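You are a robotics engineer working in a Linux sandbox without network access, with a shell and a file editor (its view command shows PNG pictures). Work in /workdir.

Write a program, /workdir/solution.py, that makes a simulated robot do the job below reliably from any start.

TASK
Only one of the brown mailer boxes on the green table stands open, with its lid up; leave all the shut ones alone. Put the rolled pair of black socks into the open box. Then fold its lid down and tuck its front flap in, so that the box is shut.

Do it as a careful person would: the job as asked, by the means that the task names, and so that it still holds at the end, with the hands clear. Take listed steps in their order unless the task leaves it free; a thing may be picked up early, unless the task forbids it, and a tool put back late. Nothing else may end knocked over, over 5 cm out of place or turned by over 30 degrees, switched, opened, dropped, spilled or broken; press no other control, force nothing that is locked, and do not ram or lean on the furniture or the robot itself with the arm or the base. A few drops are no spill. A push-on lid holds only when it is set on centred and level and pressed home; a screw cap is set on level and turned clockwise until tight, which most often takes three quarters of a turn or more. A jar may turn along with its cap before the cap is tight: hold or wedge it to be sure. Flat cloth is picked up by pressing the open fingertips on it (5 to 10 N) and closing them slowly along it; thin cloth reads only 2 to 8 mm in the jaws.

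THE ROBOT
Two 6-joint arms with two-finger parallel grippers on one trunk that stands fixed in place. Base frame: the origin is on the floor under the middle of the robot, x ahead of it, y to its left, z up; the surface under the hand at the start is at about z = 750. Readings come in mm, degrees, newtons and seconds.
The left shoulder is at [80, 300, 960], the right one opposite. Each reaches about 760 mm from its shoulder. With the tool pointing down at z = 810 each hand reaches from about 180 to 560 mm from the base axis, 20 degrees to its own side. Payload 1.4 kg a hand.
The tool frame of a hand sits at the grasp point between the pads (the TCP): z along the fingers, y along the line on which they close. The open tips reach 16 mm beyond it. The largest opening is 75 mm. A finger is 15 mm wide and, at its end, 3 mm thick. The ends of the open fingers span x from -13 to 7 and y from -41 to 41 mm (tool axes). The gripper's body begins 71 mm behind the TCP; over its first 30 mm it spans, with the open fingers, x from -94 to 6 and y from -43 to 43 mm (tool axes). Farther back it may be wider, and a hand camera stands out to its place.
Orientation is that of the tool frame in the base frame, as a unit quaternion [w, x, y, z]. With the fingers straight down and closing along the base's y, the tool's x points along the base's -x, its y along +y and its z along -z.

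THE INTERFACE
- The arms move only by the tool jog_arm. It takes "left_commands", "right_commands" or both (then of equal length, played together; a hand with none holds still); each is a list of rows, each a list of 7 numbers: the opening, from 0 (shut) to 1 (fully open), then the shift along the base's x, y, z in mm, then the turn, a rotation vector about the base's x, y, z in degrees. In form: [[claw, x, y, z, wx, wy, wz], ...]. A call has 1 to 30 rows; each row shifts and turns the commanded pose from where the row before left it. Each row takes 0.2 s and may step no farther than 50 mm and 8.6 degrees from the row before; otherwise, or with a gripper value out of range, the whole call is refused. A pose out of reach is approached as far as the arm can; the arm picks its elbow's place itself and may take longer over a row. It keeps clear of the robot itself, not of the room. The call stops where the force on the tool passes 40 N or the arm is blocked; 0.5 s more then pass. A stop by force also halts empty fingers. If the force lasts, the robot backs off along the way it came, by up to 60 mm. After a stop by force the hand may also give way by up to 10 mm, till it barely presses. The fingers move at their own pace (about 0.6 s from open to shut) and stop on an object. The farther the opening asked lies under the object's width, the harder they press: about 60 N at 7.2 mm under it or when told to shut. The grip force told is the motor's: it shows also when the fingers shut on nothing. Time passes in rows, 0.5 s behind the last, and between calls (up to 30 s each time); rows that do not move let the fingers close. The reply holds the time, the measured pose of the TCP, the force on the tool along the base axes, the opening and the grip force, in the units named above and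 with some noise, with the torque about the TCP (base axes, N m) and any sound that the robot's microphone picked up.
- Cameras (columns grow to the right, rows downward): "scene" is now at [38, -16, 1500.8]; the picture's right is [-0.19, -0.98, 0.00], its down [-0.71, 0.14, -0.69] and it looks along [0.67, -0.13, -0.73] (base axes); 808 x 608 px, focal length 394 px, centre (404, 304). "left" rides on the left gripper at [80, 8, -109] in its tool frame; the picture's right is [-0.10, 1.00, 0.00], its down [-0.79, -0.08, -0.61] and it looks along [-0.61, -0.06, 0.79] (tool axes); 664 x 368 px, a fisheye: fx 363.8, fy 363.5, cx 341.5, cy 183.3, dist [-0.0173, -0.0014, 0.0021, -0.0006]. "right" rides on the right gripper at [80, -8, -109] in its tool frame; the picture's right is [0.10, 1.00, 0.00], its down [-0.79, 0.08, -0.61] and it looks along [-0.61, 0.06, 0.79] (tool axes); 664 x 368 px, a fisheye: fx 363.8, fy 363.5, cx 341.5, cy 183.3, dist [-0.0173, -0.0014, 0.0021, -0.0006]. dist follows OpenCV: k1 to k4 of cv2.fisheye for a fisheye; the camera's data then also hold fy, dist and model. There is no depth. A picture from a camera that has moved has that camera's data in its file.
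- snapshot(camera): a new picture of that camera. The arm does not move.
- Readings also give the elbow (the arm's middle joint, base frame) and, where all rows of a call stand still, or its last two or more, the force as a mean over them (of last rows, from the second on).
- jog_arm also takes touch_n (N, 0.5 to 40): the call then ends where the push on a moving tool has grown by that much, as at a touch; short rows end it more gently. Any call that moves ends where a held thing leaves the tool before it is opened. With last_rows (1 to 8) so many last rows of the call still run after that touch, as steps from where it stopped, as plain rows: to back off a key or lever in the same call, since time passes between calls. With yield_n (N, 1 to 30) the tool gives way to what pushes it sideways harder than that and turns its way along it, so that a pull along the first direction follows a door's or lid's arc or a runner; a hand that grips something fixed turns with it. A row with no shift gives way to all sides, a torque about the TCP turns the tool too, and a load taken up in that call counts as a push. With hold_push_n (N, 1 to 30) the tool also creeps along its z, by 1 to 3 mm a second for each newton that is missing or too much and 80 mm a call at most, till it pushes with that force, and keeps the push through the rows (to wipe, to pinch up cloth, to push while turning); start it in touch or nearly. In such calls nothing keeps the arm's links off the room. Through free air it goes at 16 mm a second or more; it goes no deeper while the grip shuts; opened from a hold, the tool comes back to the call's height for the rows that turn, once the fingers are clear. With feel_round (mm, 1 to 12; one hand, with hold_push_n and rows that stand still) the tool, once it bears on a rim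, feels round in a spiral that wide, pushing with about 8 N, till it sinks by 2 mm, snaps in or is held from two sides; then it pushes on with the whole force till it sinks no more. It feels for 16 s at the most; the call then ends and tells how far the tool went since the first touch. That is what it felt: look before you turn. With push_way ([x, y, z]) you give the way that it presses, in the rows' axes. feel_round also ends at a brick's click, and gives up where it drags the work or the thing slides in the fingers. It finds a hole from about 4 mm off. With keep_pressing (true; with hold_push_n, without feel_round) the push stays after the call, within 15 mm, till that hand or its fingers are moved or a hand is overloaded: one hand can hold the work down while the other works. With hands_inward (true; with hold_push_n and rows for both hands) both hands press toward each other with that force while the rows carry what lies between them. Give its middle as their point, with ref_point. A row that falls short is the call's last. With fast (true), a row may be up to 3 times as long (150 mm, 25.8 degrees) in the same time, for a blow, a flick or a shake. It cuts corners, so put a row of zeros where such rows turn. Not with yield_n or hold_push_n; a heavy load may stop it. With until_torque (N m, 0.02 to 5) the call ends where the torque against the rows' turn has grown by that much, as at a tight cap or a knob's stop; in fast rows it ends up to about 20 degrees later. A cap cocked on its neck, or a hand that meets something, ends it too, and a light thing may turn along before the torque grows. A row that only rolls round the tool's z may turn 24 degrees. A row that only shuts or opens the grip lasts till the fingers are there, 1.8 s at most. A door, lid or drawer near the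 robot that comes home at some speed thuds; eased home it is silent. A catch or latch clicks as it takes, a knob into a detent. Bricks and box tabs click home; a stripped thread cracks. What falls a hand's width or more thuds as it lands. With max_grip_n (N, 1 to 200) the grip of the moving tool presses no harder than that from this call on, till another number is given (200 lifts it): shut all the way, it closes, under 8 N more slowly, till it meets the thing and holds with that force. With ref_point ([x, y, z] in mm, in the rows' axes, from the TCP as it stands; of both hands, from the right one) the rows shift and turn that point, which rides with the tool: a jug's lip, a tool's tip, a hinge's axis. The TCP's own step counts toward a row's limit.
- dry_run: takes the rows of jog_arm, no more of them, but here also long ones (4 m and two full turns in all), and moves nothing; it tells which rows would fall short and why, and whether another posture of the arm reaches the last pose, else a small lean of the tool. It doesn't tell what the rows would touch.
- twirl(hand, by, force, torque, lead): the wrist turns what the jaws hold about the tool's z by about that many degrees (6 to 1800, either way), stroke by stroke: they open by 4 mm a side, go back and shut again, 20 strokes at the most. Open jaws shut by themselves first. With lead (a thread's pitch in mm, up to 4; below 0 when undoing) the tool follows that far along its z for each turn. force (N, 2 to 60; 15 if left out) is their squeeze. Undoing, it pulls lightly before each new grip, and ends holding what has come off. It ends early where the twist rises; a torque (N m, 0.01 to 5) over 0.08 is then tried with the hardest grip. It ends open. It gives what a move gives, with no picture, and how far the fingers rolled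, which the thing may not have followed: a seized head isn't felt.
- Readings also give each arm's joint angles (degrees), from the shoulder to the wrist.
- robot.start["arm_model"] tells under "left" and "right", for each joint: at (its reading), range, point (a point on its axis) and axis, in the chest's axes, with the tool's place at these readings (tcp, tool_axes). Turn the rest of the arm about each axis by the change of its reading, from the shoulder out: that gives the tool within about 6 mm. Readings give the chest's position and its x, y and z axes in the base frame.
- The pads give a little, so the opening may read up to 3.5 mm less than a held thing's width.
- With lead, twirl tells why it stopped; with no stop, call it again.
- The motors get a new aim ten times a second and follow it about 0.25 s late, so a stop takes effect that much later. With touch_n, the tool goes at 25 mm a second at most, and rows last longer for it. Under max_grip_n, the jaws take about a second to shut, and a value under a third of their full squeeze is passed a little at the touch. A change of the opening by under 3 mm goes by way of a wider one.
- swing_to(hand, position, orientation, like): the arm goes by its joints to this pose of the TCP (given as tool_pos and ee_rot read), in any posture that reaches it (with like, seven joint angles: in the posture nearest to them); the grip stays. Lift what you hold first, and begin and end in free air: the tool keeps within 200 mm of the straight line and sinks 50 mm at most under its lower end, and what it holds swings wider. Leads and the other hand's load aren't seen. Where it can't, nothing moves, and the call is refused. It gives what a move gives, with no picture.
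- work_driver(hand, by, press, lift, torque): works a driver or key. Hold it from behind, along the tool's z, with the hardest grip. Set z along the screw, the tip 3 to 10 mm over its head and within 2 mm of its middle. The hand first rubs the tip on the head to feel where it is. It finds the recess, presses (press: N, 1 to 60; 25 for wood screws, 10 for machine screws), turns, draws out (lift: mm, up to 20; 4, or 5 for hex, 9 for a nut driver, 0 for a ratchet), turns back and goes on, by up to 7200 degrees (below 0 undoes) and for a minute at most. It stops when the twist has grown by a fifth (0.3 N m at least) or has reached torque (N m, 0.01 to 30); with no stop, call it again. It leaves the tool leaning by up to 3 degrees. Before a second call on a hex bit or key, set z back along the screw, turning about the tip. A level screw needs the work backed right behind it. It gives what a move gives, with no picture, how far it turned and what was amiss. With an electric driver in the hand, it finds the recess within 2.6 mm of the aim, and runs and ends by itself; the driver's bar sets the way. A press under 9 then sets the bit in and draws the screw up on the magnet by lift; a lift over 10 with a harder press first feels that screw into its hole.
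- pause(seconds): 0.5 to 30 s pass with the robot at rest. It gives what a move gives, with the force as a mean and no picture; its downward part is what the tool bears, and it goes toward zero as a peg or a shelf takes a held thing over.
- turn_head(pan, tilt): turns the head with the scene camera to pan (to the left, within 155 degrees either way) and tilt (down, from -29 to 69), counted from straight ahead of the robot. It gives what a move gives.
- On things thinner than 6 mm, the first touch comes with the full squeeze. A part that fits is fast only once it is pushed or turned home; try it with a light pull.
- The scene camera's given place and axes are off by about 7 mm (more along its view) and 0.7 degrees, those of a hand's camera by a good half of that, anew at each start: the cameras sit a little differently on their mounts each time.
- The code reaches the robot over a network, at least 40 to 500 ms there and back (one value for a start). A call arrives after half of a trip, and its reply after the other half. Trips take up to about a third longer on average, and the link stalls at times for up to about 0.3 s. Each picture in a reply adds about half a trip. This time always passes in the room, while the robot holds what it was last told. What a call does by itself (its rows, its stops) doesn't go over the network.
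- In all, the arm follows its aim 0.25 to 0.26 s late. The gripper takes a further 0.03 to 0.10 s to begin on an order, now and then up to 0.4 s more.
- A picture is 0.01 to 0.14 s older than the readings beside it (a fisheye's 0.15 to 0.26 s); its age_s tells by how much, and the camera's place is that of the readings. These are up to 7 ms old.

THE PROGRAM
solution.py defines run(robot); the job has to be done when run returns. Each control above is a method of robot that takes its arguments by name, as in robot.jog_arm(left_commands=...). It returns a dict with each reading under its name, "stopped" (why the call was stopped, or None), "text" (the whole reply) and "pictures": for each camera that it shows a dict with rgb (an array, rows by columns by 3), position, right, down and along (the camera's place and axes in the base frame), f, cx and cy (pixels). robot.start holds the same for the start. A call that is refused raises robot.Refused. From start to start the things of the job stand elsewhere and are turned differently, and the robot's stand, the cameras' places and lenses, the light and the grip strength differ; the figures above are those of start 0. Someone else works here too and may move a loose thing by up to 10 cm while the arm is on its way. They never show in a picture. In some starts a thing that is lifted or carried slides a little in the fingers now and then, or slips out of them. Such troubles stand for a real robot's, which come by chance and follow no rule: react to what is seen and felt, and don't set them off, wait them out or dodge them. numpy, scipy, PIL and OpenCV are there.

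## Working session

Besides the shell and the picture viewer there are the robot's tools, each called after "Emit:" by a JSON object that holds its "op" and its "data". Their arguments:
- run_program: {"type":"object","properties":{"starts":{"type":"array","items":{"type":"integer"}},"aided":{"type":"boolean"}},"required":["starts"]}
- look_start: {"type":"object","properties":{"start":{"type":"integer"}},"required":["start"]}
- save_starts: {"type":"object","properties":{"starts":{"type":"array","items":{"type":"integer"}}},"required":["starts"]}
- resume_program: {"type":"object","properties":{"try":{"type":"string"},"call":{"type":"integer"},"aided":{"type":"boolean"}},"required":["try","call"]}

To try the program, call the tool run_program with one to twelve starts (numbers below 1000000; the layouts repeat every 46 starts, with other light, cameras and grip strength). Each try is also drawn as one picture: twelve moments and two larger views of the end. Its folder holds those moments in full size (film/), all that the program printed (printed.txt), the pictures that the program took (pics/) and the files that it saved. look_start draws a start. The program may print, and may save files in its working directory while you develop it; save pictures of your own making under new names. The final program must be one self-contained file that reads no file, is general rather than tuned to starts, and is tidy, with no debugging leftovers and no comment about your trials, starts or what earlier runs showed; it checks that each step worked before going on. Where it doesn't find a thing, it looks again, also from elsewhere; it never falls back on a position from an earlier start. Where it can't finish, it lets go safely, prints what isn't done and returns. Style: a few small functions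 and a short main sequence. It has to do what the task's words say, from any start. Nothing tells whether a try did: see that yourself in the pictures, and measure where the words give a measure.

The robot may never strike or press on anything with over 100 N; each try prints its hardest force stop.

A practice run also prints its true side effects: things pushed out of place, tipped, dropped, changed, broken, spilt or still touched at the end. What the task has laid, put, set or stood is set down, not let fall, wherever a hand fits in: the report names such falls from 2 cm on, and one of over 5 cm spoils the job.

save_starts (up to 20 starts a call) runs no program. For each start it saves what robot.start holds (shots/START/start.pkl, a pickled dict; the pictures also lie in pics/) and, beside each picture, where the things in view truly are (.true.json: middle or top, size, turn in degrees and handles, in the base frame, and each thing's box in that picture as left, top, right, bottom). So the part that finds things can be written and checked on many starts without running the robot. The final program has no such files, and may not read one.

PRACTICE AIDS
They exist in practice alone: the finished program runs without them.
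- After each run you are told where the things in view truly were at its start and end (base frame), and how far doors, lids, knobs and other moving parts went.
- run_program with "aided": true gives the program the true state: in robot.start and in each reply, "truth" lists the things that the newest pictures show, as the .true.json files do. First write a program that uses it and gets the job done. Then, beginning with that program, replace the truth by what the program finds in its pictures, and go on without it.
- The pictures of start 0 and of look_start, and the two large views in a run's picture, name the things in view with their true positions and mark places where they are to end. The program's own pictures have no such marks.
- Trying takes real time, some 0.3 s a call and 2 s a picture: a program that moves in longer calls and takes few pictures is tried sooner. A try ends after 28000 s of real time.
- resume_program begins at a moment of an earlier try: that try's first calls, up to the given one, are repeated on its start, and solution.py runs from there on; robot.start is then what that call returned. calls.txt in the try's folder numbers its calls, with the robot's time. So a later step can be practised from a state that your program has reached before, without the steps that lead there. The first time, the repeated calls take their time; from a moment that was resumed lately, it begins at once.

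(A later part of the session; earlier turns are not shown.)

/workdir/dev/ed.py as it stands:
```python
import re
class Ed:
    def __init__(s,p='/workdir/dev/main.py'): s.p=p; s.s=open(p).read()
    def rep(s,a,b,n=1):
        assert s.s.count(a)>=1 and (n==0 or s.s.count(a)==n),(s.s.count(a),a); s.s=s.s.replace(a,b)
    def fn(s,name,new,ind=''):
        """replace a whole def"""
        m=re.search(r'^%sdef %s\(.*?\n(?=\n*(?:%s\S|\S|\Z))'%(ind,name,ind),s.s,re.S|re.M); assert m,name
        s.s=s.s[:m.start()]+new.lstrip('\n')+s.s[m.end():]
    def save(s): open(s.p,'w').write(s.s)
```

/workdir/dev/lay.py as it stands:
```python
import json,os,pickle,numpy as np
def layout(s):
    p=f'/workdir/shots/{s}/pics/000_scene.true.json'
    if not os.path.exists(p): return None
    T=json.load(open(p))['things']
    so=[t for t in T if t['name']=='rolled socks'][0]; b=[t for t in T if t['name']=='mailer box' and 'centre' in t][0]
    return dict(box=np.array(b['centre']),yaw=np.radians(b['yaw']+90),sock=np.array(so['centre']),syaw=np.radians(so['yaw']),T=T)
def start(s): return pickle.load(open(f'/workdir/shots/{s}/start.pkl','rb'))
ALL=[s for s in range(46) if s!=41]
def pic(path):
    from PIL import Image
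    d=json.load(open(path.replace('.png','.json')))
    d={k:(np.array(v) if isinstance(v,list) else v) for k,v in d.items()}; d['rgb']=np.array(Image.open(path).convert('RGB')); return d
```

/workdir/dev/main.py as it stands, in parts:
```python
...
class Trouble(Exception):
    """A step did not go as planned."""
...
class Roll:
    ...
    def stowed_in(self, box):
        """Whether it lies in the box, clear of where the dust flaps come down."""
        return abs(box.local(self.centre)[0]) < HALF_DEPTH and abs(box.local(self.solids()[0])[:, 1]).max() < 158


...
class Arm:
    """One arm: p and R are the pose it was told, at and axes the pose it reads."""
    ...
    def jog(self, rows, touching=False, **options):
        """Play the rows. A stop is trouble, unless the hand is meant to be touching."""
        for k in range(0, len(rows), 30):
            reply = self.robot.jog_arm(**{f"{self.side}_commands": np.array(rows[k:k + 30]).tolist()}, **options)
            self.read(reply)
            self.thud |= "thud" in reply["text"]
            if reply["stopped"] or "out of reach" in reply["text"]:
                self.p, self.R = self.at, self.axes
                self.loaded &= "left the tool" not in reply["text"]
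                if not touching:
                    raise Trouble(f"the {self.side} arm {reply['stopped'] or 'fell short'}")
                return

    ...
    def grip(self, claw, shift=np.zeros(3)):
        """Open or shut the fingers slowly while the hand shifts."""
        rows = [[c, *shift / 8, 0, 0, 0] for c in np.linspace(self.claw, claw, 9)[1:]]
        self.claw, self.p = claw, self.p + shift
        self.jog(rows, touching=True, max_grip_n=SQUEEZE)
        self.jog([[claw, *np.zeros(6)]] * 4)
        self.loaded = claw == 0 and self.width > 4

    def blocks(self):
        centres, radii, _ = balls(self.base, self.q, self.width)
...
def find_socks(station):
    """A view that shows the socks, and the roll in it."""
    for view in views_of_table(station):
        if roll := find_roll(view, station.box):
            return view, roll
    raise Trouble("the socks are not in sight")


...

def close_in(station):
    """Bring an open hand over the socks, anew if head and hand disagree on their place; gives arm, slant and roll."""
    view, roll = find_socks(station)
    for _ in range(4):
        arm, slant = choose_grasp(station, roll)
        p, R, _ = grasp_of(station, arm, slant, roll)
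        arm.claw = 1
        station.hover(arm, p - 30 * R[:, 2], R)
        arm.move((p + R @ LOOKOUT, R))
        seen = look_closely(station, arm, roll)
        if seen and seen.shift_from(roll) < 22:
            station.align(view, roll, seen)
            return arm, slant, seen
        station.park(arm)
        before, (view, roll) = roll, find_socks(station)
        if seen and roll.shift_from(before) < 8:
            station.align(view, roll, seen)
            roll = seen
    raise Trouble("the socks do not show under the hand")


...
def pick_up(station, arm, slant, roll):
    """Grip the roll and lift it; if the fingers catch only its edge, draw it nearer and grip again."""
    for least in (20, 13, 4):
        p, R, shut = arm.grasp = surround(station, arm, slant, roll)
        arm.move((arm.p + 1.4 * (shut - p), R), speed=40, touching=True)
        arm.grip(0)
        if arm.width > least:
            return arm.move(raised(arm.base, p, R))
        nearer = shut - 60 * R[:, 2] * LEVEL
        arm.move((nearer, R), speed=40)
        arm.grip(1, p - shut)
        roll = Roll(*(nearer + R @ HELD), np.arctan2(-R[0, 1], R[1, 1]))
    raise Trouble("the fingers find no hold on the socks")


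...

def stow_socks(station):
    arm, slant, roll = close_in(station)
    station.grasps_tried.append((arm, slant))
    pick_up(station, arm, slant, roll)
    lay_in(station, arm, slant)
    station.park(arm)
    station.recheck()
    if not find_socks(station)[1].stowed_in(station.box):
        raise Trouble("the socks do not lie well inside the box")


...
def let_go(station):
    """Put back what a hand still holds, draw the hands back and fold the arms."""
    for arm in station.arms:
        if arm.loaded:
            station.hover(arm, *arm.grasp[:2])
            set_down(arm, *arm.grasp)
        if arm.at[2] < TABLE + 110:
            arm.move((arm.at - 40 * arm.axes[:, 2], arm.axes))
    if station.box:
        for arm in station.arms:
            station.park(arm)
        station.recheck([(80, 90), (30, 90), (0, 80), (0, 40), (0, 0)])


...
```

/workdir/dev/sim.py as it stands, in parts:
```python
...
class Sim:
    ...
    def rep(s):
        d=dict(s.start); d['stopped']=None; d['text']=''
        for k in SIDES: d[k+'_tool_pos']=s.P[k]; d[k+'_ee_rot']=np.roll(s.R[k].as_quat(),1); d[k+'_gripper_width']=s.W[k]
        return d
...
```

```bash
cd /workdir/dev; cat > e19.py <<'E'
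from ed import *
e=Ed()
e.rep('''                self.loaded &= "left the tool" not in reply["text"]
''','')
e.rep('''        """Open or shut the fingers slowly while the hand shifts."""''','''        """Open or shut the fingers slowly while the hand shifts; tell whether they hold something."""''')
e.rep('''        self.loaded = claw == 0 and self.width > 4
''','''        self.loaded = claw == 0 and self.width > 4
        return self.loaded
''')
e.rep('''        arm.grip(0)
        if not arm.loaded:
''','''        if not arm.grip(0):
''')
e.rep('''        arm.grip(0)
        if arm.width > least:
''','''        if arm.grip(0) and arm.width > least:
''')
e.rep('(20, 13, 4)','(20, 13, 0)')
e.rep('''        if arm.loaded:
            station.hover''','''        if arm.loaded and arm.grip(0):
            station.hover''')
e.rep('def close_in(station):','def close_in(station, view, roll):')
e.rep('''    view, roll = find_socks(station)
    for _ in range(4):
''','''    for _ in range(4):
''')
e.rep('''def stow_socks(station):
    arm, slant, roll = close_in(station)
''','''def stow_socks(station):
    """Take the socks into the box, unless they lie there already."""
    view, roll = find_socks(station)
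    if roll.stowed_in(station.box):
        return
    arm, slant, roll = close_in(station, view, roll)
''')
e.save()
E
python3 e19.py; cat > slip.py <<'E'

# ======== recovery test: open the fingers once, low over the table, in the first lift
_jog = Arm.jog
_done = []
def _slipping(arm, rows, touching=False, **options):
    if arm.loaded and not _done and rows[0][3] > 5:
        _done.append(1)
        _jog(arm, rows[:3] + [[1, *np.zeros(6)]] * 6 + rows[3:6])
        _jog(arm, [[0, *np.zeros(6)]])
        arm.p, arm.R = arm.p - np.sum(rows[6:], 0)[1:4], Rotation.from_rotvec(-np.sum(rows[6:], 0)[4:], degrees=True).as_matrix() @ arm.R
        raise Trouble("test: the held thing left the tool")
    _jog(arm, rows, touching, **options)
Arm.jog = _slipping
_lay = lay_in
def lay_in(station, arm, slant):
    if len(_done) == 1:
        _done.append(1)
        raise Trouble("test: false alarm while holding")
    _lay(station, arm, slant)
E
cat main.py dbg.py slip.py > ../solution.py; OMP_NUM_THREADS=1 python3 sim.py 8 18 2>&1 | tail -3
```

```text
18  343 7s
```

Emit:
{"op": "run_program", "data": {"starts": [60,94], "aided": true}}

```text
start 60: the program ran to its end; ended at 313 s after 132 calls; force stops 0; side effects: none; picture: runs/028_start60/film.png
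truly, at the start (base frame, mm): rolled socks middle [650.0, 206.0, 780.0], turned 24.0 degrees; mailer box top [483.0, -28.0, 753.0], turned -132.0 degrees; mailer box lid middle [575.0, -111.0, 979.0], turned to 80.0 degrees (shut 0.0, open 112.0); front flap middle [548.0, -86.0, 1166.0], turned to 90.0 degrees (shut 0.0, open 90.0); dust flap middle [439.0, -213.0, 971.0], turned to 0.0 degrees (shut 0.0, open 60.0); bagged grey top middle [310.0, -509.0, 783.0], turned -136.0 degrees; bagged light blue top middle [288.0, -530.0, 798.0], turned -133.0 degrees; bagged black top middle [334.0, -524.0, 764.0], turned -137.0 degrees; bagged rainbow top middle [300.0, -599.0, 815.0], turned -138.0 degrees; mailer box middle [484.0, -28.0, 792.0], turned -132.0 degrees; dust flap middle [664.0, 34.0, 971.0], turned to 0.0 degrees (shut 0.0, open 60.0); bagged orange sweatshirt middle [499.0, -683.0, 775.0], turned -138.0 degrees
truly, at the end (base frame, mm): rolled socks middle [443.0, -11.0, 777.0]; mailer box lid middle [484.0, -28.0, 832.0], turned to -0.0 degrees (shut 0.0, open 112.0); front flap middle [374.0, 72.0, 793.0], turned to 0.1 degrees (shut 0.0, open 90.0); bagged light blue top middle [288.0, -530.0, 798.0], turned -133.0 degrees; bagged grey top middle [310.0, -509.0, 783.0], turned -136.0 degrees; bagged rainbow top middle [300.0, -599.0, 815.0], turned -138.0 degrees; bagged black top middle [334.0, -524.0, 764.0], turned -137.0 degrees; dust flap middle [373.0, -154.0, 798.0], turned to 1.0 degrees (shut 0.0, open 60.0); bagged yellow top middle [475.0, -724.0, 797.0], turned -147.0 degrees; bagged orange sweatshirt middle [499.0, -683.0, 775.0], turned -138.0 degrees
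truly, parts that move: mailer box lid turns from 0 (shut) to 112 (open) degrees: 80 at the start, -0 to 80 on the way, -0 at the end; front flap turns from 0 (shut) to 90 (open) degrees: 90 at the start, -0 to 90 on the way, 0.1 at the end; dust flap turns from 0 (shut) to 60 (open) degrees: 0 at the start, 0 to 0.1 on the way, 0.1 at the end; dust flap turns from 0 (shut) to 60 (open) degrees: 0 at the start, 0 to 0.4 on the way, 0.4 at the end; dust flap turns from 0 (shut) to 60 (open) degrees: 0 at the start, 0 to 1 on the way, 1 at the end; dust flap turns from 0 (shut) to 60 (open) degrees: 0.2 at the start, 0.2 to 0.3 on the way, 0.3 at the end; dust flap turns from 0 (shut) to 60 (open) degrees: 0.4 at the start, 0.4 to 0.4 on the way, 0.4 at the end; dust flap turns from 0 (shut) to 60 (open) degrees: 0.4 at the start, 0.4 to 0.4 on the way, 0.4 at the end
stow_socks: test: the held thing left the tool
stow_socks: test: false alarm while holding
The socks are in the box and the box is shut.

start 94: the program ran to its end; ended at 304 s after 139 calls; force stops 0; side effects: none; picture: runs/028_start94/film.png
truly, at the start (base frame, mm): rolled socks middle [363.0, 153.0, 780.0], turned 136.0 degrees; mailer box top [544.0, -8.0, 753.0], turned -45.0 degrees; mailer box lid middle [632.0, 81.0, 979.0], turned to 79.9 degrees (shut 0.0, open 112.0); front flap middle [606.0, 54.0, 1166.0], turned to 90.0 degrees (shut 0.0, open 90.0); dust flap middle [491.0, 176.0, 971.0], turned to 0.0 degrees (shut 0.0, open 60.0); bagged navy top middle [418.0, 455.0, 782.0], turned -43.0 degrees; bagged checked shirt middle [446.0, 504.0, 763.0], turned -44.0 degrees; mailer box middle [544.0, -7.0, 792.0], turned -45.0 degrees; front flap middle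 [590.0, 643.0, 961.0], turned to 0.0 degrees (shut 0.0, open 90.0); front flap middle [592.0, 649.0, 877.0], turned to 0.0 degrees (shut 0.0, open 90.0); front flap middle [594.0, 647.0, 793.0], turned to 0.0 degrees (shut 0.0, open 90.0); dust flap middle [727.0, -61.0, 971.0], turned to 0.0 degrees (shut 0.0, open 60.0); front flap middle [591.0, 638.0, 1045.0], turned to 0.0 degrees (shut 0.0, open 90.0)
truly, at the end (base frame, mm): rolled socks middle [524.0, -36.0, 780.0]; mailer box lid middle [552.0, -5.0, 832.0], turned to -0.0 degrees (shut 0.0, open 112.0); front flap middle [448.0, -110.0, 793.0], turned to 0.1 degrees (shut 0.0, open 90.0); bagged navy top middle [418.0, 455.0, 782.0], turned -43.0 degrees; bagged checked shirt middle [446.0, 504.0, 763.0], turned -44.0 degrees; dust flap middle [435.0, 115.0, 798.0], turned to 0.8 degrees (shut 0.0, open 60.0); front flap middle [590.0, 643.0, 961.0], turned to 0.0 degrees (shut 0.0, open 90.0); front flap middle [591.0, 638.0, 1045.0], turned to 0.0 degrees (shut 0.0, open 90.0); front flap middle [592.0, 649.0, 877.0], turned to 0.0 degrees (shut 0.0, open 90.0); front flap middle [602.0, 635.0, 1129.0], turned to 0.0 degrees (shut 0.0, open 90.0)
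truly, parts that move: mailer box lid turns from 0 (shut) to 112 (open) degrees: 79.9 at the start, -0 to 79.9 on the way, -0 at the end; front flap turns from 0 (shut) to 90 (open) degrees: 90 at the start, 90 to 90 on the way, 90 at the end; dust flap turns from 0 (shut) to 60 (open) degrees: 0 at the start, 0 to 0.1 on the way, 0.1 at the end; front flap turns from 0 (shut) to 90 (open) degrees: 0 at the start, 0 to 0 on the way, 0 at the end; front flap turns from 0 (shut) to 90 (open) degrees: 0 at the start, 0 to 0 on the way, 0 at the end; front flap turns from 0 (shut) to 90 (open) degrees: 0 at the start, 0 to 0 on the way, 0 at the end; dust flap turns from 0 (shut) to 60 (open) degrees: 0 at the start, 0 to 0.1 on the way, 0.1 at the end; front flap turns from 0 (shut) to 90 (open) degrees: 0 at the start, 0 to 0 on the way, 0 at the end
stow_socks: test: the held thing left the tool
stow_socks: test: false alarm while holding
The socks are in the box and the box is shut.
```

```bash
cd /workdir/dev; wc -l main.py; sed -n 1,480p main.py
```

```text
944 main.py
"""Put the rolled socks into the open mailer box, fold its lid down and tuck its front flap in.

Lengths are in mm. Angles are in radians, except those of the lid and the flap (degrees, 0 is shut).
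"""
from copy import copy
from dataclasses import astuple, dataclass, replace
from itertools import product

import cv2
import numpy as np
from scipy.optimize import minimize
from scipy.spatial.transform import Rotation

TABLE = 750.0
HALF_DEPTH, HALF_WIDTH, WALL, LID, FLAP = 151.0, 180.0, 84.0, 302.0, 78.0
ROLL_HALF, ROLL_WIDE, ROLL_HIGH = 41.0, 27.0, 23.5  # half the length, width and height of the rolled socks

SIDES = {"left": 1, "right": -1}
TRUNK = np.array([[0, 0, 700], [160, 400, 195]])  # its middle and half its size
UPPER, FORE, FORE_BEND, WRIST, HAND, CRANK = 264.0, 252.2, np.radians(13.76), 74.0, 166.3, 44.0
LIMITS = np.radians([[-140, 140], [-85, 115], [30, 165], [-85, 85], [-82, 82], [-114, 114]]).T
LEVERS = np.array([1.5, 1.5, 1.2, 0.8, 0.6, 0.3])  # how much each joint's turn counts in the length of a way
FOLDED, ASIDE = np.array([[0, -0.25, 2.0, 1.2, 0, 0], [1.8, 0.3, 1.5, 1.2, 0, 0]])
OPENING, SQUEEZED = 75.0, 30.0  # the jaws when open and on the roll
TIP = np.array([0.0, 0.0, 15.0])  # the shut fingertips, in the tool frame
HELD = np.array([-4.0, 0.0, -2.0])  # the middle of the held roll, in the tool frame
LOOKOUT = np.array([22.0, 0.0, -95.0])  # from where the hand's camera sees a grasp's place whole, in its frame
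CARRY = 140.0  # lift that takes the roll over the wall of the box
DROOP = 8.0  # the soft arms hang lower than they read
SQUEEZE = 8.0  # newtons, light enough not to sink the fingers into the socks

UP, LEVEL = np.array([[0.0, 0.0, 1.0], [1.0, 1.0, 0.0]])
CORNERS = np.array(list(product((-1, 1), repeat=3)))
ATTITUDES = Rotation.random(40000, random_state=0).as_matrix()
RNG = np.random.default_rng(0)


class Trouble(Exception):
    """A step did not go as planned."""


# ---------------------------------------------------------------- geometry

def unit(v):
    return v / np.linalg.norm(v, axis=-1, keepdims=True)


def about(axis, angle):
    return Rotation.from_rotvec(np.multiply.outer(angle, np.eye(3)[axis])).as_matrix()


def block(centre, half, axes=np.eye(3)):
    return np.array(centre, float), axes, half * np.ones(3)


@dataclass
class Box:
    """The mailer. Its x runs from the front wall to the hinge of the lid."""
    x: float
    y: float
    yaw: float
    lid: float = 80.0
    flap: float = 90.0

    def __post_init__(self):
        """Lid and flap reach from their hinges along their -x; their z points out of the box."""
        self.origin, self.axes = np.array([self.x, self.y, TABLE]), about(2, self.yaw)
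        hinge = self.origin + self.axes @ [HALF_DEPTH - 1, 0, WALL - 2]
        lid, flap = self.axes @ about(1, np.radians([self.lid, self.lid + self.flap - 90]))
        self.frames = {"tray": (self.origin, self.axes), "lid": (hinge, lid), "flap": (hinge - LID * lid[:, 0], flap)}

    def point(self, part, local):
        origin, axes = self.frames[part]
        return origin + np.asarray(local, float) @ axes.T

    def inward(self, part):
        return -self.frames[part][1][:, 2]

    def local(self, point):
        return (point - self.origin) @ self.axes

    def blocks(self):
        panels = [("lid", [-LID / 2, 0, 0], [LID / 2, 168, 2]), ("flap", [-FLAP / 2, 0, 0], [FLAP / 2, 176, 2])]
        for s in (-1, 1):
            panels += [("lid", [-LID / 2, s * 167, -34], [LID / 2, 2, 34]), ("flap", [-35, s * 174, -35], [35, 2, 35]),
                       ("tray", [s * 148, 0, 42], [3, HALF_WIDTH, 42]), ("tray", [0, s * 174, 42], [HALF_DEPTH, 6, 42])]
        return [block(self.point(part, centre), half, self.frames[part][1]) for part, centre, half in panels]

    def swept(self):
        """Blocks for the box and for the room that its lid passes through on the way down."""
        stages = [replace(self, lid=lid) for lid in np.arange(self.lid - 15, -10, -15)]
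        return self.blocks() + [block(b.point("lid", [-190, 0, -35]), [190, 176, 35], b.frames["lid"][1]) for b in stages]

    def solids(self):
        """Convex sets of points that together give the outline: tray, lid, flap, dust flaps and ears."""
        parts = [("tray", (CORNERS + UP) * [HALF_DEPTH, HALF_WIDTH, WALL / 2]),
                 ("lid", list(product((0, -LID), (-168, 168), (0,)))),
                 ("flap", list(product((0, -FLAP), (-175, 175), (-1, 2))))]
        for s in (-1, 1):
            parts += [("lid", [(x, s * 168, z) for x, z in ((0, 0), (-8, -67), (-262, -67), (-284, -45), (-297, 0))]),
                      ("flap", [(x, s * 175, z) for x, z in ((-3, 0), (-75, 0), (-65, -35), (-39, -61), (-3, -70))])]
        return [self.point(*part) for part in parts]

    def shift_from(self, other):
        return np.linalg.norm(self.solids()[0] - other.solids()[0], axis=1).max()


@dataclass
class Roll:
    """The rolled socks: a cylinder that lies on its side."""
    x: float
    y: float
    z: float
    yaw: float

    def __post_init__(self):
        self.centre = np.array([self.x, self.y, self.z])

    def solids(self):
        a = np.linspace(0, 4 * np.pi, 48, endpoint=False)
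        rims = np.c_[np.repeat([-ROLL_HALF, ROLL_HALF], 24), ROLL_WIDE * np.cos(a), ROLL_HIGH * np.sin(a)]
        return [self.centre + rims @ about(2, self.yaw).T]

    def shift_from(self, other, lengthwise=1.0):
        """How far it lies from the other; the part along its axis counts with the given weight."""
        return np.linalg.norm((self.centre - other.centre) @ about(2, self.yaw) * [lengthwise, 1, 0])

    def stowed_in(self, box):
        """Whether it lies in the box, clear of where the dust flaps come down."""
        return abs(box.local(self.centre)[0]) < HALF_DEPTH and abs(box.local(self.solids()[0])[:, 1]).max() < 158


# ---------------------------------------------------------------- kinematics and planning

def inverse(base, p, R):
    """Joint angles (n x 6) for n tool poses; beyond the reach, those of the stretched arm."""
    p, R = np.atleast_2d(p), R.reshape(-1, 3, 3)
    w = p - HAND * R[:, :, 2] - CRANK * R[:, :, 0] - base
    yaw = np.arctan2(w[:, 1], w[:, 0])
    M = about(2, -yaw) @ R
    pitch = np.arctan2(M[:, 0, 2], M[:, 2, 2]) % (2 * np.pi)
    side, roll = -np.arcsin(np.clip(M[:, 1, 2], -1, 1)), np.arctan2(M[:, 1, 0], M[:, 1, 1])
    r, h = np.hypot(w[:, 0], w[:, 1]) - 20 - WRIST * np.sin(pitch), w[:, 2] - WRIST * np.cos(pitch)
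    bend = np.arccos(np.clip((r * r + h * h - UPPER ** 2 - FORE ** 2) / (2 * UPPER * FORE), -1, 1))
    shoulder = np.arctan2(r, h) - np.arctan2(FORE * np.sin(bend), UPPER + FORE * np.cos(bend))
    return np.stack([yaw, shoulder, bend + FORE_BEND, pitch - shoulder - bend - FORE_BEND, side, roll], 1)


def forward(base, q):
    """Tool places, tool axes and the places of shoulder, elbow and both wrist joints, for n postures."""
    q = np.atleast_2d(q)
    plane, pitch = about(2, q[:, 0]), q[:, 1:4].sum(1)
    joints = [base + 20 * plane[:, :, 0]]
    for length, angle in (UPPER, q[:, 1]), (FORE, q[:, 1] + q[:, 2] - FORE_BEND), (WRIST, pitch):
        joints.append(joints[-1] + length * (plane @ about(1, angle))[:, :, 2])
    R = plane @ about(1, pitch) @ about(0, q[:, 4]) @ about(2, q[:, 5])
    return joints[-1] + R @ [CRANK, 0, HAND], R, np.stack(joints, 1)


def joint_room(q):
    return np.minimum(q - LIMITS[0], LIMITS[1] - q)


def nearest(base, p, R):
    """Postures within the joints' ranges that come near these tool poses."""
    q = inverse(base, p, R)
    return (q + np.outer((LIMITS[0, 2] - q[:, 2]).clip(0), [0, -0.5, 1, -0.5, 0, 0])).clip(*LIMITS)


def balls(base, q, width, loaded=False):
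    """The arm as balls: their centres for n postures, their radii and the clearance wanted round each."""
    finger = [(-9, 1, 12, 3), (3, 1, 12, 3), (0, 3, -5, 6), (-14, 3, -5, 6), (-3, 7, -25, 9), (-24, 7, -25, 9),
              (-7, 12, -50, 13), (-40, 12, -48, 13), (-70, 12, -62, 13)]
    hand = [(x, s * (y + width / 2), z, r) for x, y, z, r in finger for s in (-1, 1)]
    hand += [(x, y, -82, 18) for x in (-12, -44, -76) for y in (-28, 28)] + [(-44, 0, -115, 30), (-78, 0, -100, 16)]
    hand += [(x, 0, -118, 9) for x in (0, 25, 50)] + [(87, 0, -118, 22)] + [(*HELD, 45)] * loaded
    hand = np.array(hand)
    links = np.array([[0, 0, 0, 4], [0, 0, 4, 0], [0, 1, 3, 0], [0, 2, 2, 0], [0, 3, 1, 0], [0, 4, 0, 0]]) / 4
    p, R, joints = forward(base, q)
    motor = joints[:, 3] - 45 * (R @ about(2, -np.atleast_2d(q)[:, 5]))[:, :, 0]
    centres = np.concatenate([p[:, None] + hand[:, :3] @ R.transpose(0, 2, 1), motor[:, None], links @ joints], 1)
    return centres, np.r_[hand[:, 3], 36, 40, 45, 40, 40, 45, 55], np.r_[np.clip(0.3 * (12 - hand[:, 2]), 0, 30), [35] * 7]


def crowding(body, blocks, extra=0):
    """How badly each ball of each posture lacks clearance: 0 with all that is wanted, towards 1 at a touch."""
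    centres, radii, wanted = body
    room = 2 * (centres[..., 2] - TABLE - radii)
    for centre, axes, half in blocks:
        x, y, z = np.moveaxis(np.abs((centres - centre) @ axes) - half, -1, 0)
        outside = np.sqrt(x.clip(0) ** 2 + y.clip(0) ** 2 + z.clip(0) ** 2)
        room = np.minimum(room, outside + np.maximum(np.maximum(x, y), z).clip(max=0) - radii)
    return ((wanted + extra - room).clip(0) / (wanted + extra + 8)) ** 2


def posture_cost(base, q, width, blocks):
    cost, fit = np.full(len(q), np.inf), joint_room(q).min(1) > 0
    if fit.any():
        strain = (np.maximum(0.25 - joint_room(q[fit]), 0) ** 2).sum(1)
        cost[fit] = 10 * crowding(balls(base, q[fit], width), blocks).max(1) + 3 * strain
    return cost


def plan_way(start, goal, crowded):
    """Cost and postures of a short way to the goal on which no ball is much more crowded than at the ends."""
    def cost(a, b):
        a, b = np.broadcast_arrays(np.atleast_2d(a), b)
        lengths = np.linalg.norm((b - a) * LEVERS, axis=1)
        counts = (lengths / 0.13).astype(int) + 3
        along, firsts = crowded(np.concatenate(list(map(np.linspace, a, b, counts)))), counts.cumsum() - counts
        excess = np.maximum.reduceat((along - allowed).max(1), firsts).clip(0)
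        return lengths * (1 + 8 * np.add.reduceat(along.max(1), firsts) / counts) + 200 * excess

    allowed = crowded(np.array([start, goal])).max(0) + 0.08
    best = cost(start, goal)[0], [goal]
    if best[0] < 1.3 * np.linalg.norm((goal - start) * LEVERS) + 0.5:
        return best
    mixes = (RNG.dirichlet([0.6, 0.6, 0.3], (1500, 6)) * np.c_[start, goal, FOLDED]).sum(2)
    vias = np.clip(mixes + RNG.uniform(0, 0.5, (1500, 1)) * RNG.normal(size=(1500, 6)), *LIMITS)
    vias = vias[np.argsort((crowded(vias) - 0.05).max(1).clip(0), kind="stable")[:250]]
    ends = cost(start, vias)[:, None] + cost(goal, vias)
    least = ends + np.linalg.norm((vias[:, None] - vias) * LEVERS, axis=2)
    for pairs in np.argsort(least, None)[:2000].reshape(10, -1):
        i, j = np.divmod(pairs, len(vias))
        if least[i[0], j[0]] > 0.9 * best[0]:
            break
        totals = ends[i, j] + cost(vias[i], vias[j])
        if totals.min() < best[0]:
            best = totals.min(), [vias[i[totals.argmin()]], vias[j[totals.argmin()]], goal]
    return best


def plan_stroke(base, steps):
    """Cost and postures of a smooth stroke of the shut fingertips through steps of (place, aim, blocks)."""
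    total, strokes = np.zeros(1), None
    for tip, aim, blocks in steps:
        q = inverse(base, tip - ATTITUDES @ TIP, ATTITUDES)
        tried = np.flatnonzero((joint_room(q).min(1) > 0) & (ATTITUDES[:, :, 2] @ aim > -0.7))[:2500]
        if not len(tried):
            return np.inf, None
        cost = posture_cost(base, q[tried], 0, blocks) + 0.4 * (1 - ATTITUDES[tried, :, 2] @ aim)
        kept = np.argsort(cost)[:800]
        q, cost = q[tried[kept], None], cost[kept]
        if strokes is None:
            total, strokes = cost, q
        else:
            sums = total + 3 * ((q - strokes[:, -1]) ** 2).sum(2)
            total, strokes = cost + sums.min(1), np.concatenate([strokes[sums.argmin(1)], q], 1)
    return total.min(), strokes[total.argmin()]


def pose_round(centre, floor, yaw, lean, slant, dip=0.0):
    """Tool poses round a roll, leaning about its axis and slanting along it: place when open, axes, place when shut.

    The fingertips stay above the floor, and the lower one stays beside the roll instead of shoving it away."""
    def above_floor(width):
        tips = np.array(list(product((-6, 7), (-3 - width / 2, 3 + width / 2), (16,))))
        return p + np.outer((floor + 2 - p[:, 2] - (R[:, 2] @ tips.T).min(1)).clip(0), UP)
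    R = about(2, yaw) @ about(1, dip) @ about(0, lean) @ about(1, np.pi + slant)
    beside = OPENING / 2 * np.cos(lean) - 16 * abs(np.sin(lean)) * np.cos(slant)
    p = centre - R @ HELD - about(2, yaw)[:, :, 1] * (np.sign(lean) * (17 - beside).clip(0))[:, None]
    return above_floor(OPENING), R, above_floor(SQUEEZED)


def raised(base, p, R):
    """The poses at carrying height, tipped outward a little so that they stay within reach."""
    return p + CARRY * UP, Rotation.from_rotvec(0.14 * unit(np.cross(p - base, UP))).as_matrix() @ R


def plan_grasp(base, now, roll, slant, blocks):
    """Cost and tool pose of the best grasp with this slant; at the end of the reach it may fall a little short."""
    skew, lean, short = np.array(list(product(np.radians((-8, 0, 8, 172, 180, 188)), np.radians(range(-66, 67, 3)), range(0, 49, 8)))).T
    centre = roll.centre + np.outer(short, unit((base - roll.centre) * LEVEL))
    p, R, shut = pose_round(centre, roll.z - ROLL_HIGH, roll.yaw + skew, lean, slant)
    before, around, gripping = (inverse(base, place, R) for place in (p + R @ LOOKOUT, p, shut))
    stand = base - (roll.z - ROLL_HIGH - TABLE) * UP
    cost = np.maximum(posture_cost(stand, around, OPENING, blocks), posture_cost(stand, gripping, SQUEEZED, blocks))
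    cost += 0.5 * posture_cost(stand, before, OPENING, blocks) + 6 * lean ** 2 + slant ** 2 + 40 * np.sin(skew) ** 2 + 0.25 * short
    cost += (5 if forward(base, now)[0][0, 2] < TABLE + 170 else 0.05) * (around[:, 5] - now[5]) ** 4
    return cost.min(), *(part[cost.argmin()] for part in (p, R, shut))


def plan_release(base, box, slant, blocks):
    """Cost and tool pose of the best way to lay a roll that is held with this slant on the floor of the box."""
    span = np.array([100, 110, np.pi, 0.9, 0.35])
    tried = span * RNG.uniform(-1, 1, (3000, 5))
    for spread in (0.15, 0.08, 0.04, 0):
        u, v, yaw, lean, dip = tried.T
        centre = box.point("tray", np.c_[u, v, 3 + ROLL_HIGH * np.cos(dip) + ROLL_HALF * abs(np.sin(dip))])
        p, R, shut = pose_round(centre, TABLE + 3, box.yaw + yaw, lean, slant, dip)
        c, s = abs(np.cos(yaw)), abs(np.sin(yaw))
        room = np.minimum(143 - abs(u) - ROLL_HALF * c - ROLL_WIDE * s, 155 - abs(v) - ROLL_HALF * s - ROLL_WIDE * c)
        cost = posture_cost(base, inverse(base, shut, R), 2 * SQUEEZED, blocks)
        cost += posture_cost(base, inverse(base, *raised(base, p, R)), OPENING, blocks)
        cost += 3 * lean ** 2 + 15 * dip ** 2 + 10 * np.maximum(1 - room / 35, 0) ** 2 + (v / 150) ** 2
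        best = tried[np.argsort(cost)[:10]]
        tried = np.r_[best, np.repeat(best, 30, 0) + spread * span * RNG.normal(size=(300, 5))]
    return cost.min(), *(part[cost.argmin()] for part in (p, R, shut))


def cheapest(plans, what):
    """The plan (cost, ...) of the least cost, without that cost."""
    cost, *plan = min(plans, key=lambda plan: plan[0], default=[np.inf])
    if cost > 40:
        raise Trouble(f"no hand can {what}")
    return plan


# ---------------------------------------------------------------- vision

def zoom(image, k):
    return cv2.resize(image, None, fx=k, fy=k, interpolation=cv2.INTER_AREA if k < 1 else cv2.INTER_LINEAR)


class View:
    """A picture with soft maps (-1 to 1) of card, green table and black (for three levels of light), and of what is not hidden."""

    def __init__(self, picture):
        self.picture = picture
        self.axes = np.stack([picture["right"], picture["down"], picture["along"]], 1)
        self.fisheye = picture.get("model") == "fisheye"
        self.place = picture["position"] - DROOP * UP * self.fisheye
        self.focal = np.array([picture["f"], picture.get("fy", picture["f"])])
        self.middle = np.array([picture["cx"], picture["cy"]])
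        rgb = cv2.GaussianBlur(picture["rgb"].astype(np.float32), (0, 0), 0.8) + 4
        bright, (red, yellow) = rgb.max(2), -np.diff(np.log(rgb)).transpose(2, 0, 1)
        for tint in (0.2, 0.08):
            grey = (np.hypot(red, yellow) < tint) & (bright < 240)
            if grey.any():
                red, yellow = red - np.median(red[grey]), yellow - np.median(yellow[grey])
        self.card = np.minimum((red - 0.055 - 0.05 * yellow) / 0.06, (yellow - 0.17) / 0.1).clip(-1, 1)
        self.green = np.minimum((0.1 - red) / 0.06, (yellow - 0.15) / 0.1).clip(-1, 1)
        colourless = (0.16 - np.hypot(red, yellow) * bright / (bright + 30)) / 0.09
        self.blacks = [np.minimum(4 - 4 * bright / top, colourless).clip(-1, 1) for top in (180, 115, 80)]
        self.dark = -np.log(bright.clip(35, 90))
        self.coloured = (np.maximum(self.card, self.green) > 0.7) & (bright > 70)
        self.seen = np.ones_like(bright)

    def pixels(self, points):
        d = (points - self.place) @ self.axes
        if not self.fisheye:
            return d[..., :2] / np.maximum(d[..., 2:], 30) * self.focal + self.middle
        off = np.linalg.norm(d[..., :2], axis=-1, keepdims=True) + 1e-9
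        angle = np.arctan2(off, d[..., 2:])
        bent = angle * np.polyval([*self.picture["dist"][::-1], 1], np.minimum(angle, 1.3) ** 2)
        return d[..., :2] / off * bent * self.focal + self.middle

    def at_height(self, pixel, z):
        flat = (pixel - self.middle) / self.focal
        angle = np.linalg.norm(flat) + 1e-9
        ray = self.axes @ [*flat, angle / np.tan(angle) if self.fisheye else 1]
        return self.place + ray * (z - self.place[2]) / min(ray[2], -0.05)

    def draw(self, solids, scale=1.0):
        mask = np.zeros([round(n * scale) for n in self.seen.shape], np.uint8)
        for solid in solids:
            corners = ((self.pixels(solid) * scale - 0.5) * 16).astype(np.int32)
            cv2.fillConvexPoly(mask, cv2.convexHull(corners), 1, shift=4)
        return mask

    def shifted(self, offset):
        view = copy(self)
        view.place = self.place + self.axes @ offset
        return view

    def without(self, solids, but=False):
        view = copy(self)
        view.seen = self.seen * ((self.draw(solids) == 0) | but)
        return view

    def contrast(self, shade, blur):
        mean = cv2.GaussianBlur(shade * self.seen, (0, 0), blur) / (cv2.GaussianBlur(self.seen, (0, 0), blur) + 1e-6)
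        return self.seen * (shade - mean)

    def overlap(self, solids, weights):
        """The sum of the weights (a map of any scale) within the outline of the solids."""
        scale = len(weights) / len(self.seen)
        mask = self.draw(solids, scale)[:, :weights.shape[1]]
        x, y, w, h = cv2.boundingRect(mask)
        part = np.s_[y:y + h, x:x + w]
        return cv2.mean(weights[part], mask[part])[0] * cv2.countNonZero(mask[part]) / scale ** 2 if w else 0.0

    def shares(self, solids, shade, rim):
        """The shares of this shade inside the outline and in a rim round it, and the share of the inside that is seen."""
        inside = self.draw(solids)
        around = cv2.dilate(inside, None, iterations=rim + 1) - cv2.dilate(inside, None)
        parts = [((shade > 0) * self.seen * m).sum() / ((self.seen * m).sum() + 1) for m in (inside, around)]
        return *parts, (self.seen * inside).sum() / (inside.sum() + 1)


def fit(score, x, steps, rounds=2):
    """The parameters near x with the highest score."""
    x, n = np.array(x, float), len(x)
    for k in range(rounds):
        simplex = np.r_[np.zeros((1, n)), (-1) ** k * np.eye(n)]
        found = minimize(lambda d: -score(x + d * steps), simplex[0], method="Nelder-Mead",
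                         options={"initial_simplex": simplex, "xatol": 0.03, "fatol": np.inf, "maxfev": 60 * n})
        x = x + found.x * steps
    return x


def fit_box(view, guesses):
    """The box that best matches the card in the picture, near one of the guesses; None if it matches poorly."""
    def match(x):
        box, size = Box(*x[:5]), x[5]
        oddness = (((x[3:] - usual) / [10, 15, 0.015]) ** 2).sum()
        return view.overlap([box.origin + size * (s - box.origin) for s in box.solids()], fine) - 15 * oddness

    rough = zoom(view.contrast(view.card, 20) + 0.3 * view.seen * np.minimum(view.card, 0), 0.25)
    fine = zoom(view.contrast(view.card, 5), 2)
    found = []
    for guess in sorted(guesses, key=lambda b: view.overlap(b.solids(), rough))[-4:]:
        usual = [guess.lid, guess.flap, 1]
        x = fit(lambda x: view.overlap(Box(*x, *usual[:2]).solids(), rough), astuple(guess)[:3], [20, 20, 0.12])
        x = fit(lambda x: match(np.r_[x, usual]), x, [6, 6, 0.02])
        x = fit(match, np.r_[x, usual], [4, 4, 0.015, 4, 10, 0.015])
        found.append((match(x), Box(*x[:5])))
    box = max(found, key=lambda f: f[0])[1]
    inside, around, seen = view.shares(box.solids(), view.card, 5)
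    return box if inside > 0.85 and around < 0.6 and seen > 0.2 else None


def behind_walls(view, box, point):
    """The view without the card of those panels of the box that stand between the camera and the point."""
    def between(centre, axes, half):
        normal = axes[:, half.argmin()]
        return ((view.place - centre) @ normal) * ((point - centre) @ normal) < 0
    panels = [c + CORNERS * (h + 6) @ axes.T for c, axes, h in box.blocks() if between(c, axes, h)]
    return view.without(panels, but=view.card < 0)


def fit_roll(view, black, guess, trust=0):
    """How well (up to 1) a black roll near the guess matches the picture, and that roll; trust draws it to the guess."""
    size = view.focal[0] * ROLL_WIDE / np.linalg.norm(guess.centre - view.place)
    x, usual = astuple(guess), [guess.x, guess.y, TABLE + ROLL_HIGH, guess.yaw]
    stiffness = size * np.array([5e-5 * trust, 5e-5 * trust, 1e-4 if view.fisheye else 5e-3, 3 * trust])
    for blur, step in (size, 12), (size / 4, 4):
        weights = zoom(view.contrast(black, blur), 1 if view.fisheye else 2)
        x = fit(lambda x: view.overlap(Roll(*x).solids(), weights) - blur * stiffness @ (x - usual) ** 2,
                x, step * np.array([1, 1, 0.5, 0.03]))
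    roll = Roll(*x)
    inside, around, seen = view.shares(roll.solids(), black, round(size / 3))
    return (inside - around) * min(1, seen / 0.45), roll


def roll_sized_blobs(view, black):
    """The places on the table of the black blobs that are about as large as the roll."""
    blobs = cv2.morphologyEx(((black > 0.3) * view.seen).astype(np.uint8), cv2.MORPH_OPEN, np.ones((5, 5)))
    _, _, stats, middles = cv2.connectedComponentsWithStats(blobs)
    for area, middle in zip(stats[1:, cv2.CC_STAT_AREA], middles[1:]):
        centre = view.at_height(middle, TABLE + ROLL_HIGH)
        if 0.2 < area / (view.draw(Roll(*centre, 0).solids()).sum() + 1) < 2.5:
            yield centre


def find_roll(view, box):
    """The black blob on the table or in the box that looks most like the roll, or None."""
    found = [(1.35, None)]
    for black, centre in [(b, c) for b in view.blacks for c in roll_sized_blobs(view, b) if np.linalg.norm(c - box.origin) < 700]:
        part = behind_walls(view, box, centre)
        match, roll = max((fit_roll(part, black, Roll(*centre, yaw)) for yaw in (0, 1, 2)), key=lambda f: f[0])
        rim = cv2.morphologyEx(view.draw(roll.solids()), cv2.MORPH_GRADIENT, np.ones((21, 21))) > view.draw(roll.solids())
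        ground = ((np.maximum(view.green, view.card) > 0) * view.seen)[rim].sum() / (rim.sum() + 1)
        if match > 0.55 and ground > 0.4:
            found.append((match + ground, roll))
    return max(found, key=lambda f: f[0])[1]


def camera_offset(view, dark, fingers):
    """The shift along a hand camera's axes that lays both fingers on the dark parts of its pictures."""
    def match(x):
        each = [view.shifted(x).overlap(fingers[k::2], weights) for k in (0, 1)]
        return sum(each) + 2 * min(each)
    weights = zoom(view.contrast(dark, 5), 2)
    return fit(match, max(product(range(-9, 10, 3), range(-9, 10, 3), range(-12, 13, 6)), key=match), 2)


# ---------------------------------------------------------------- the robot

class Arm:
```

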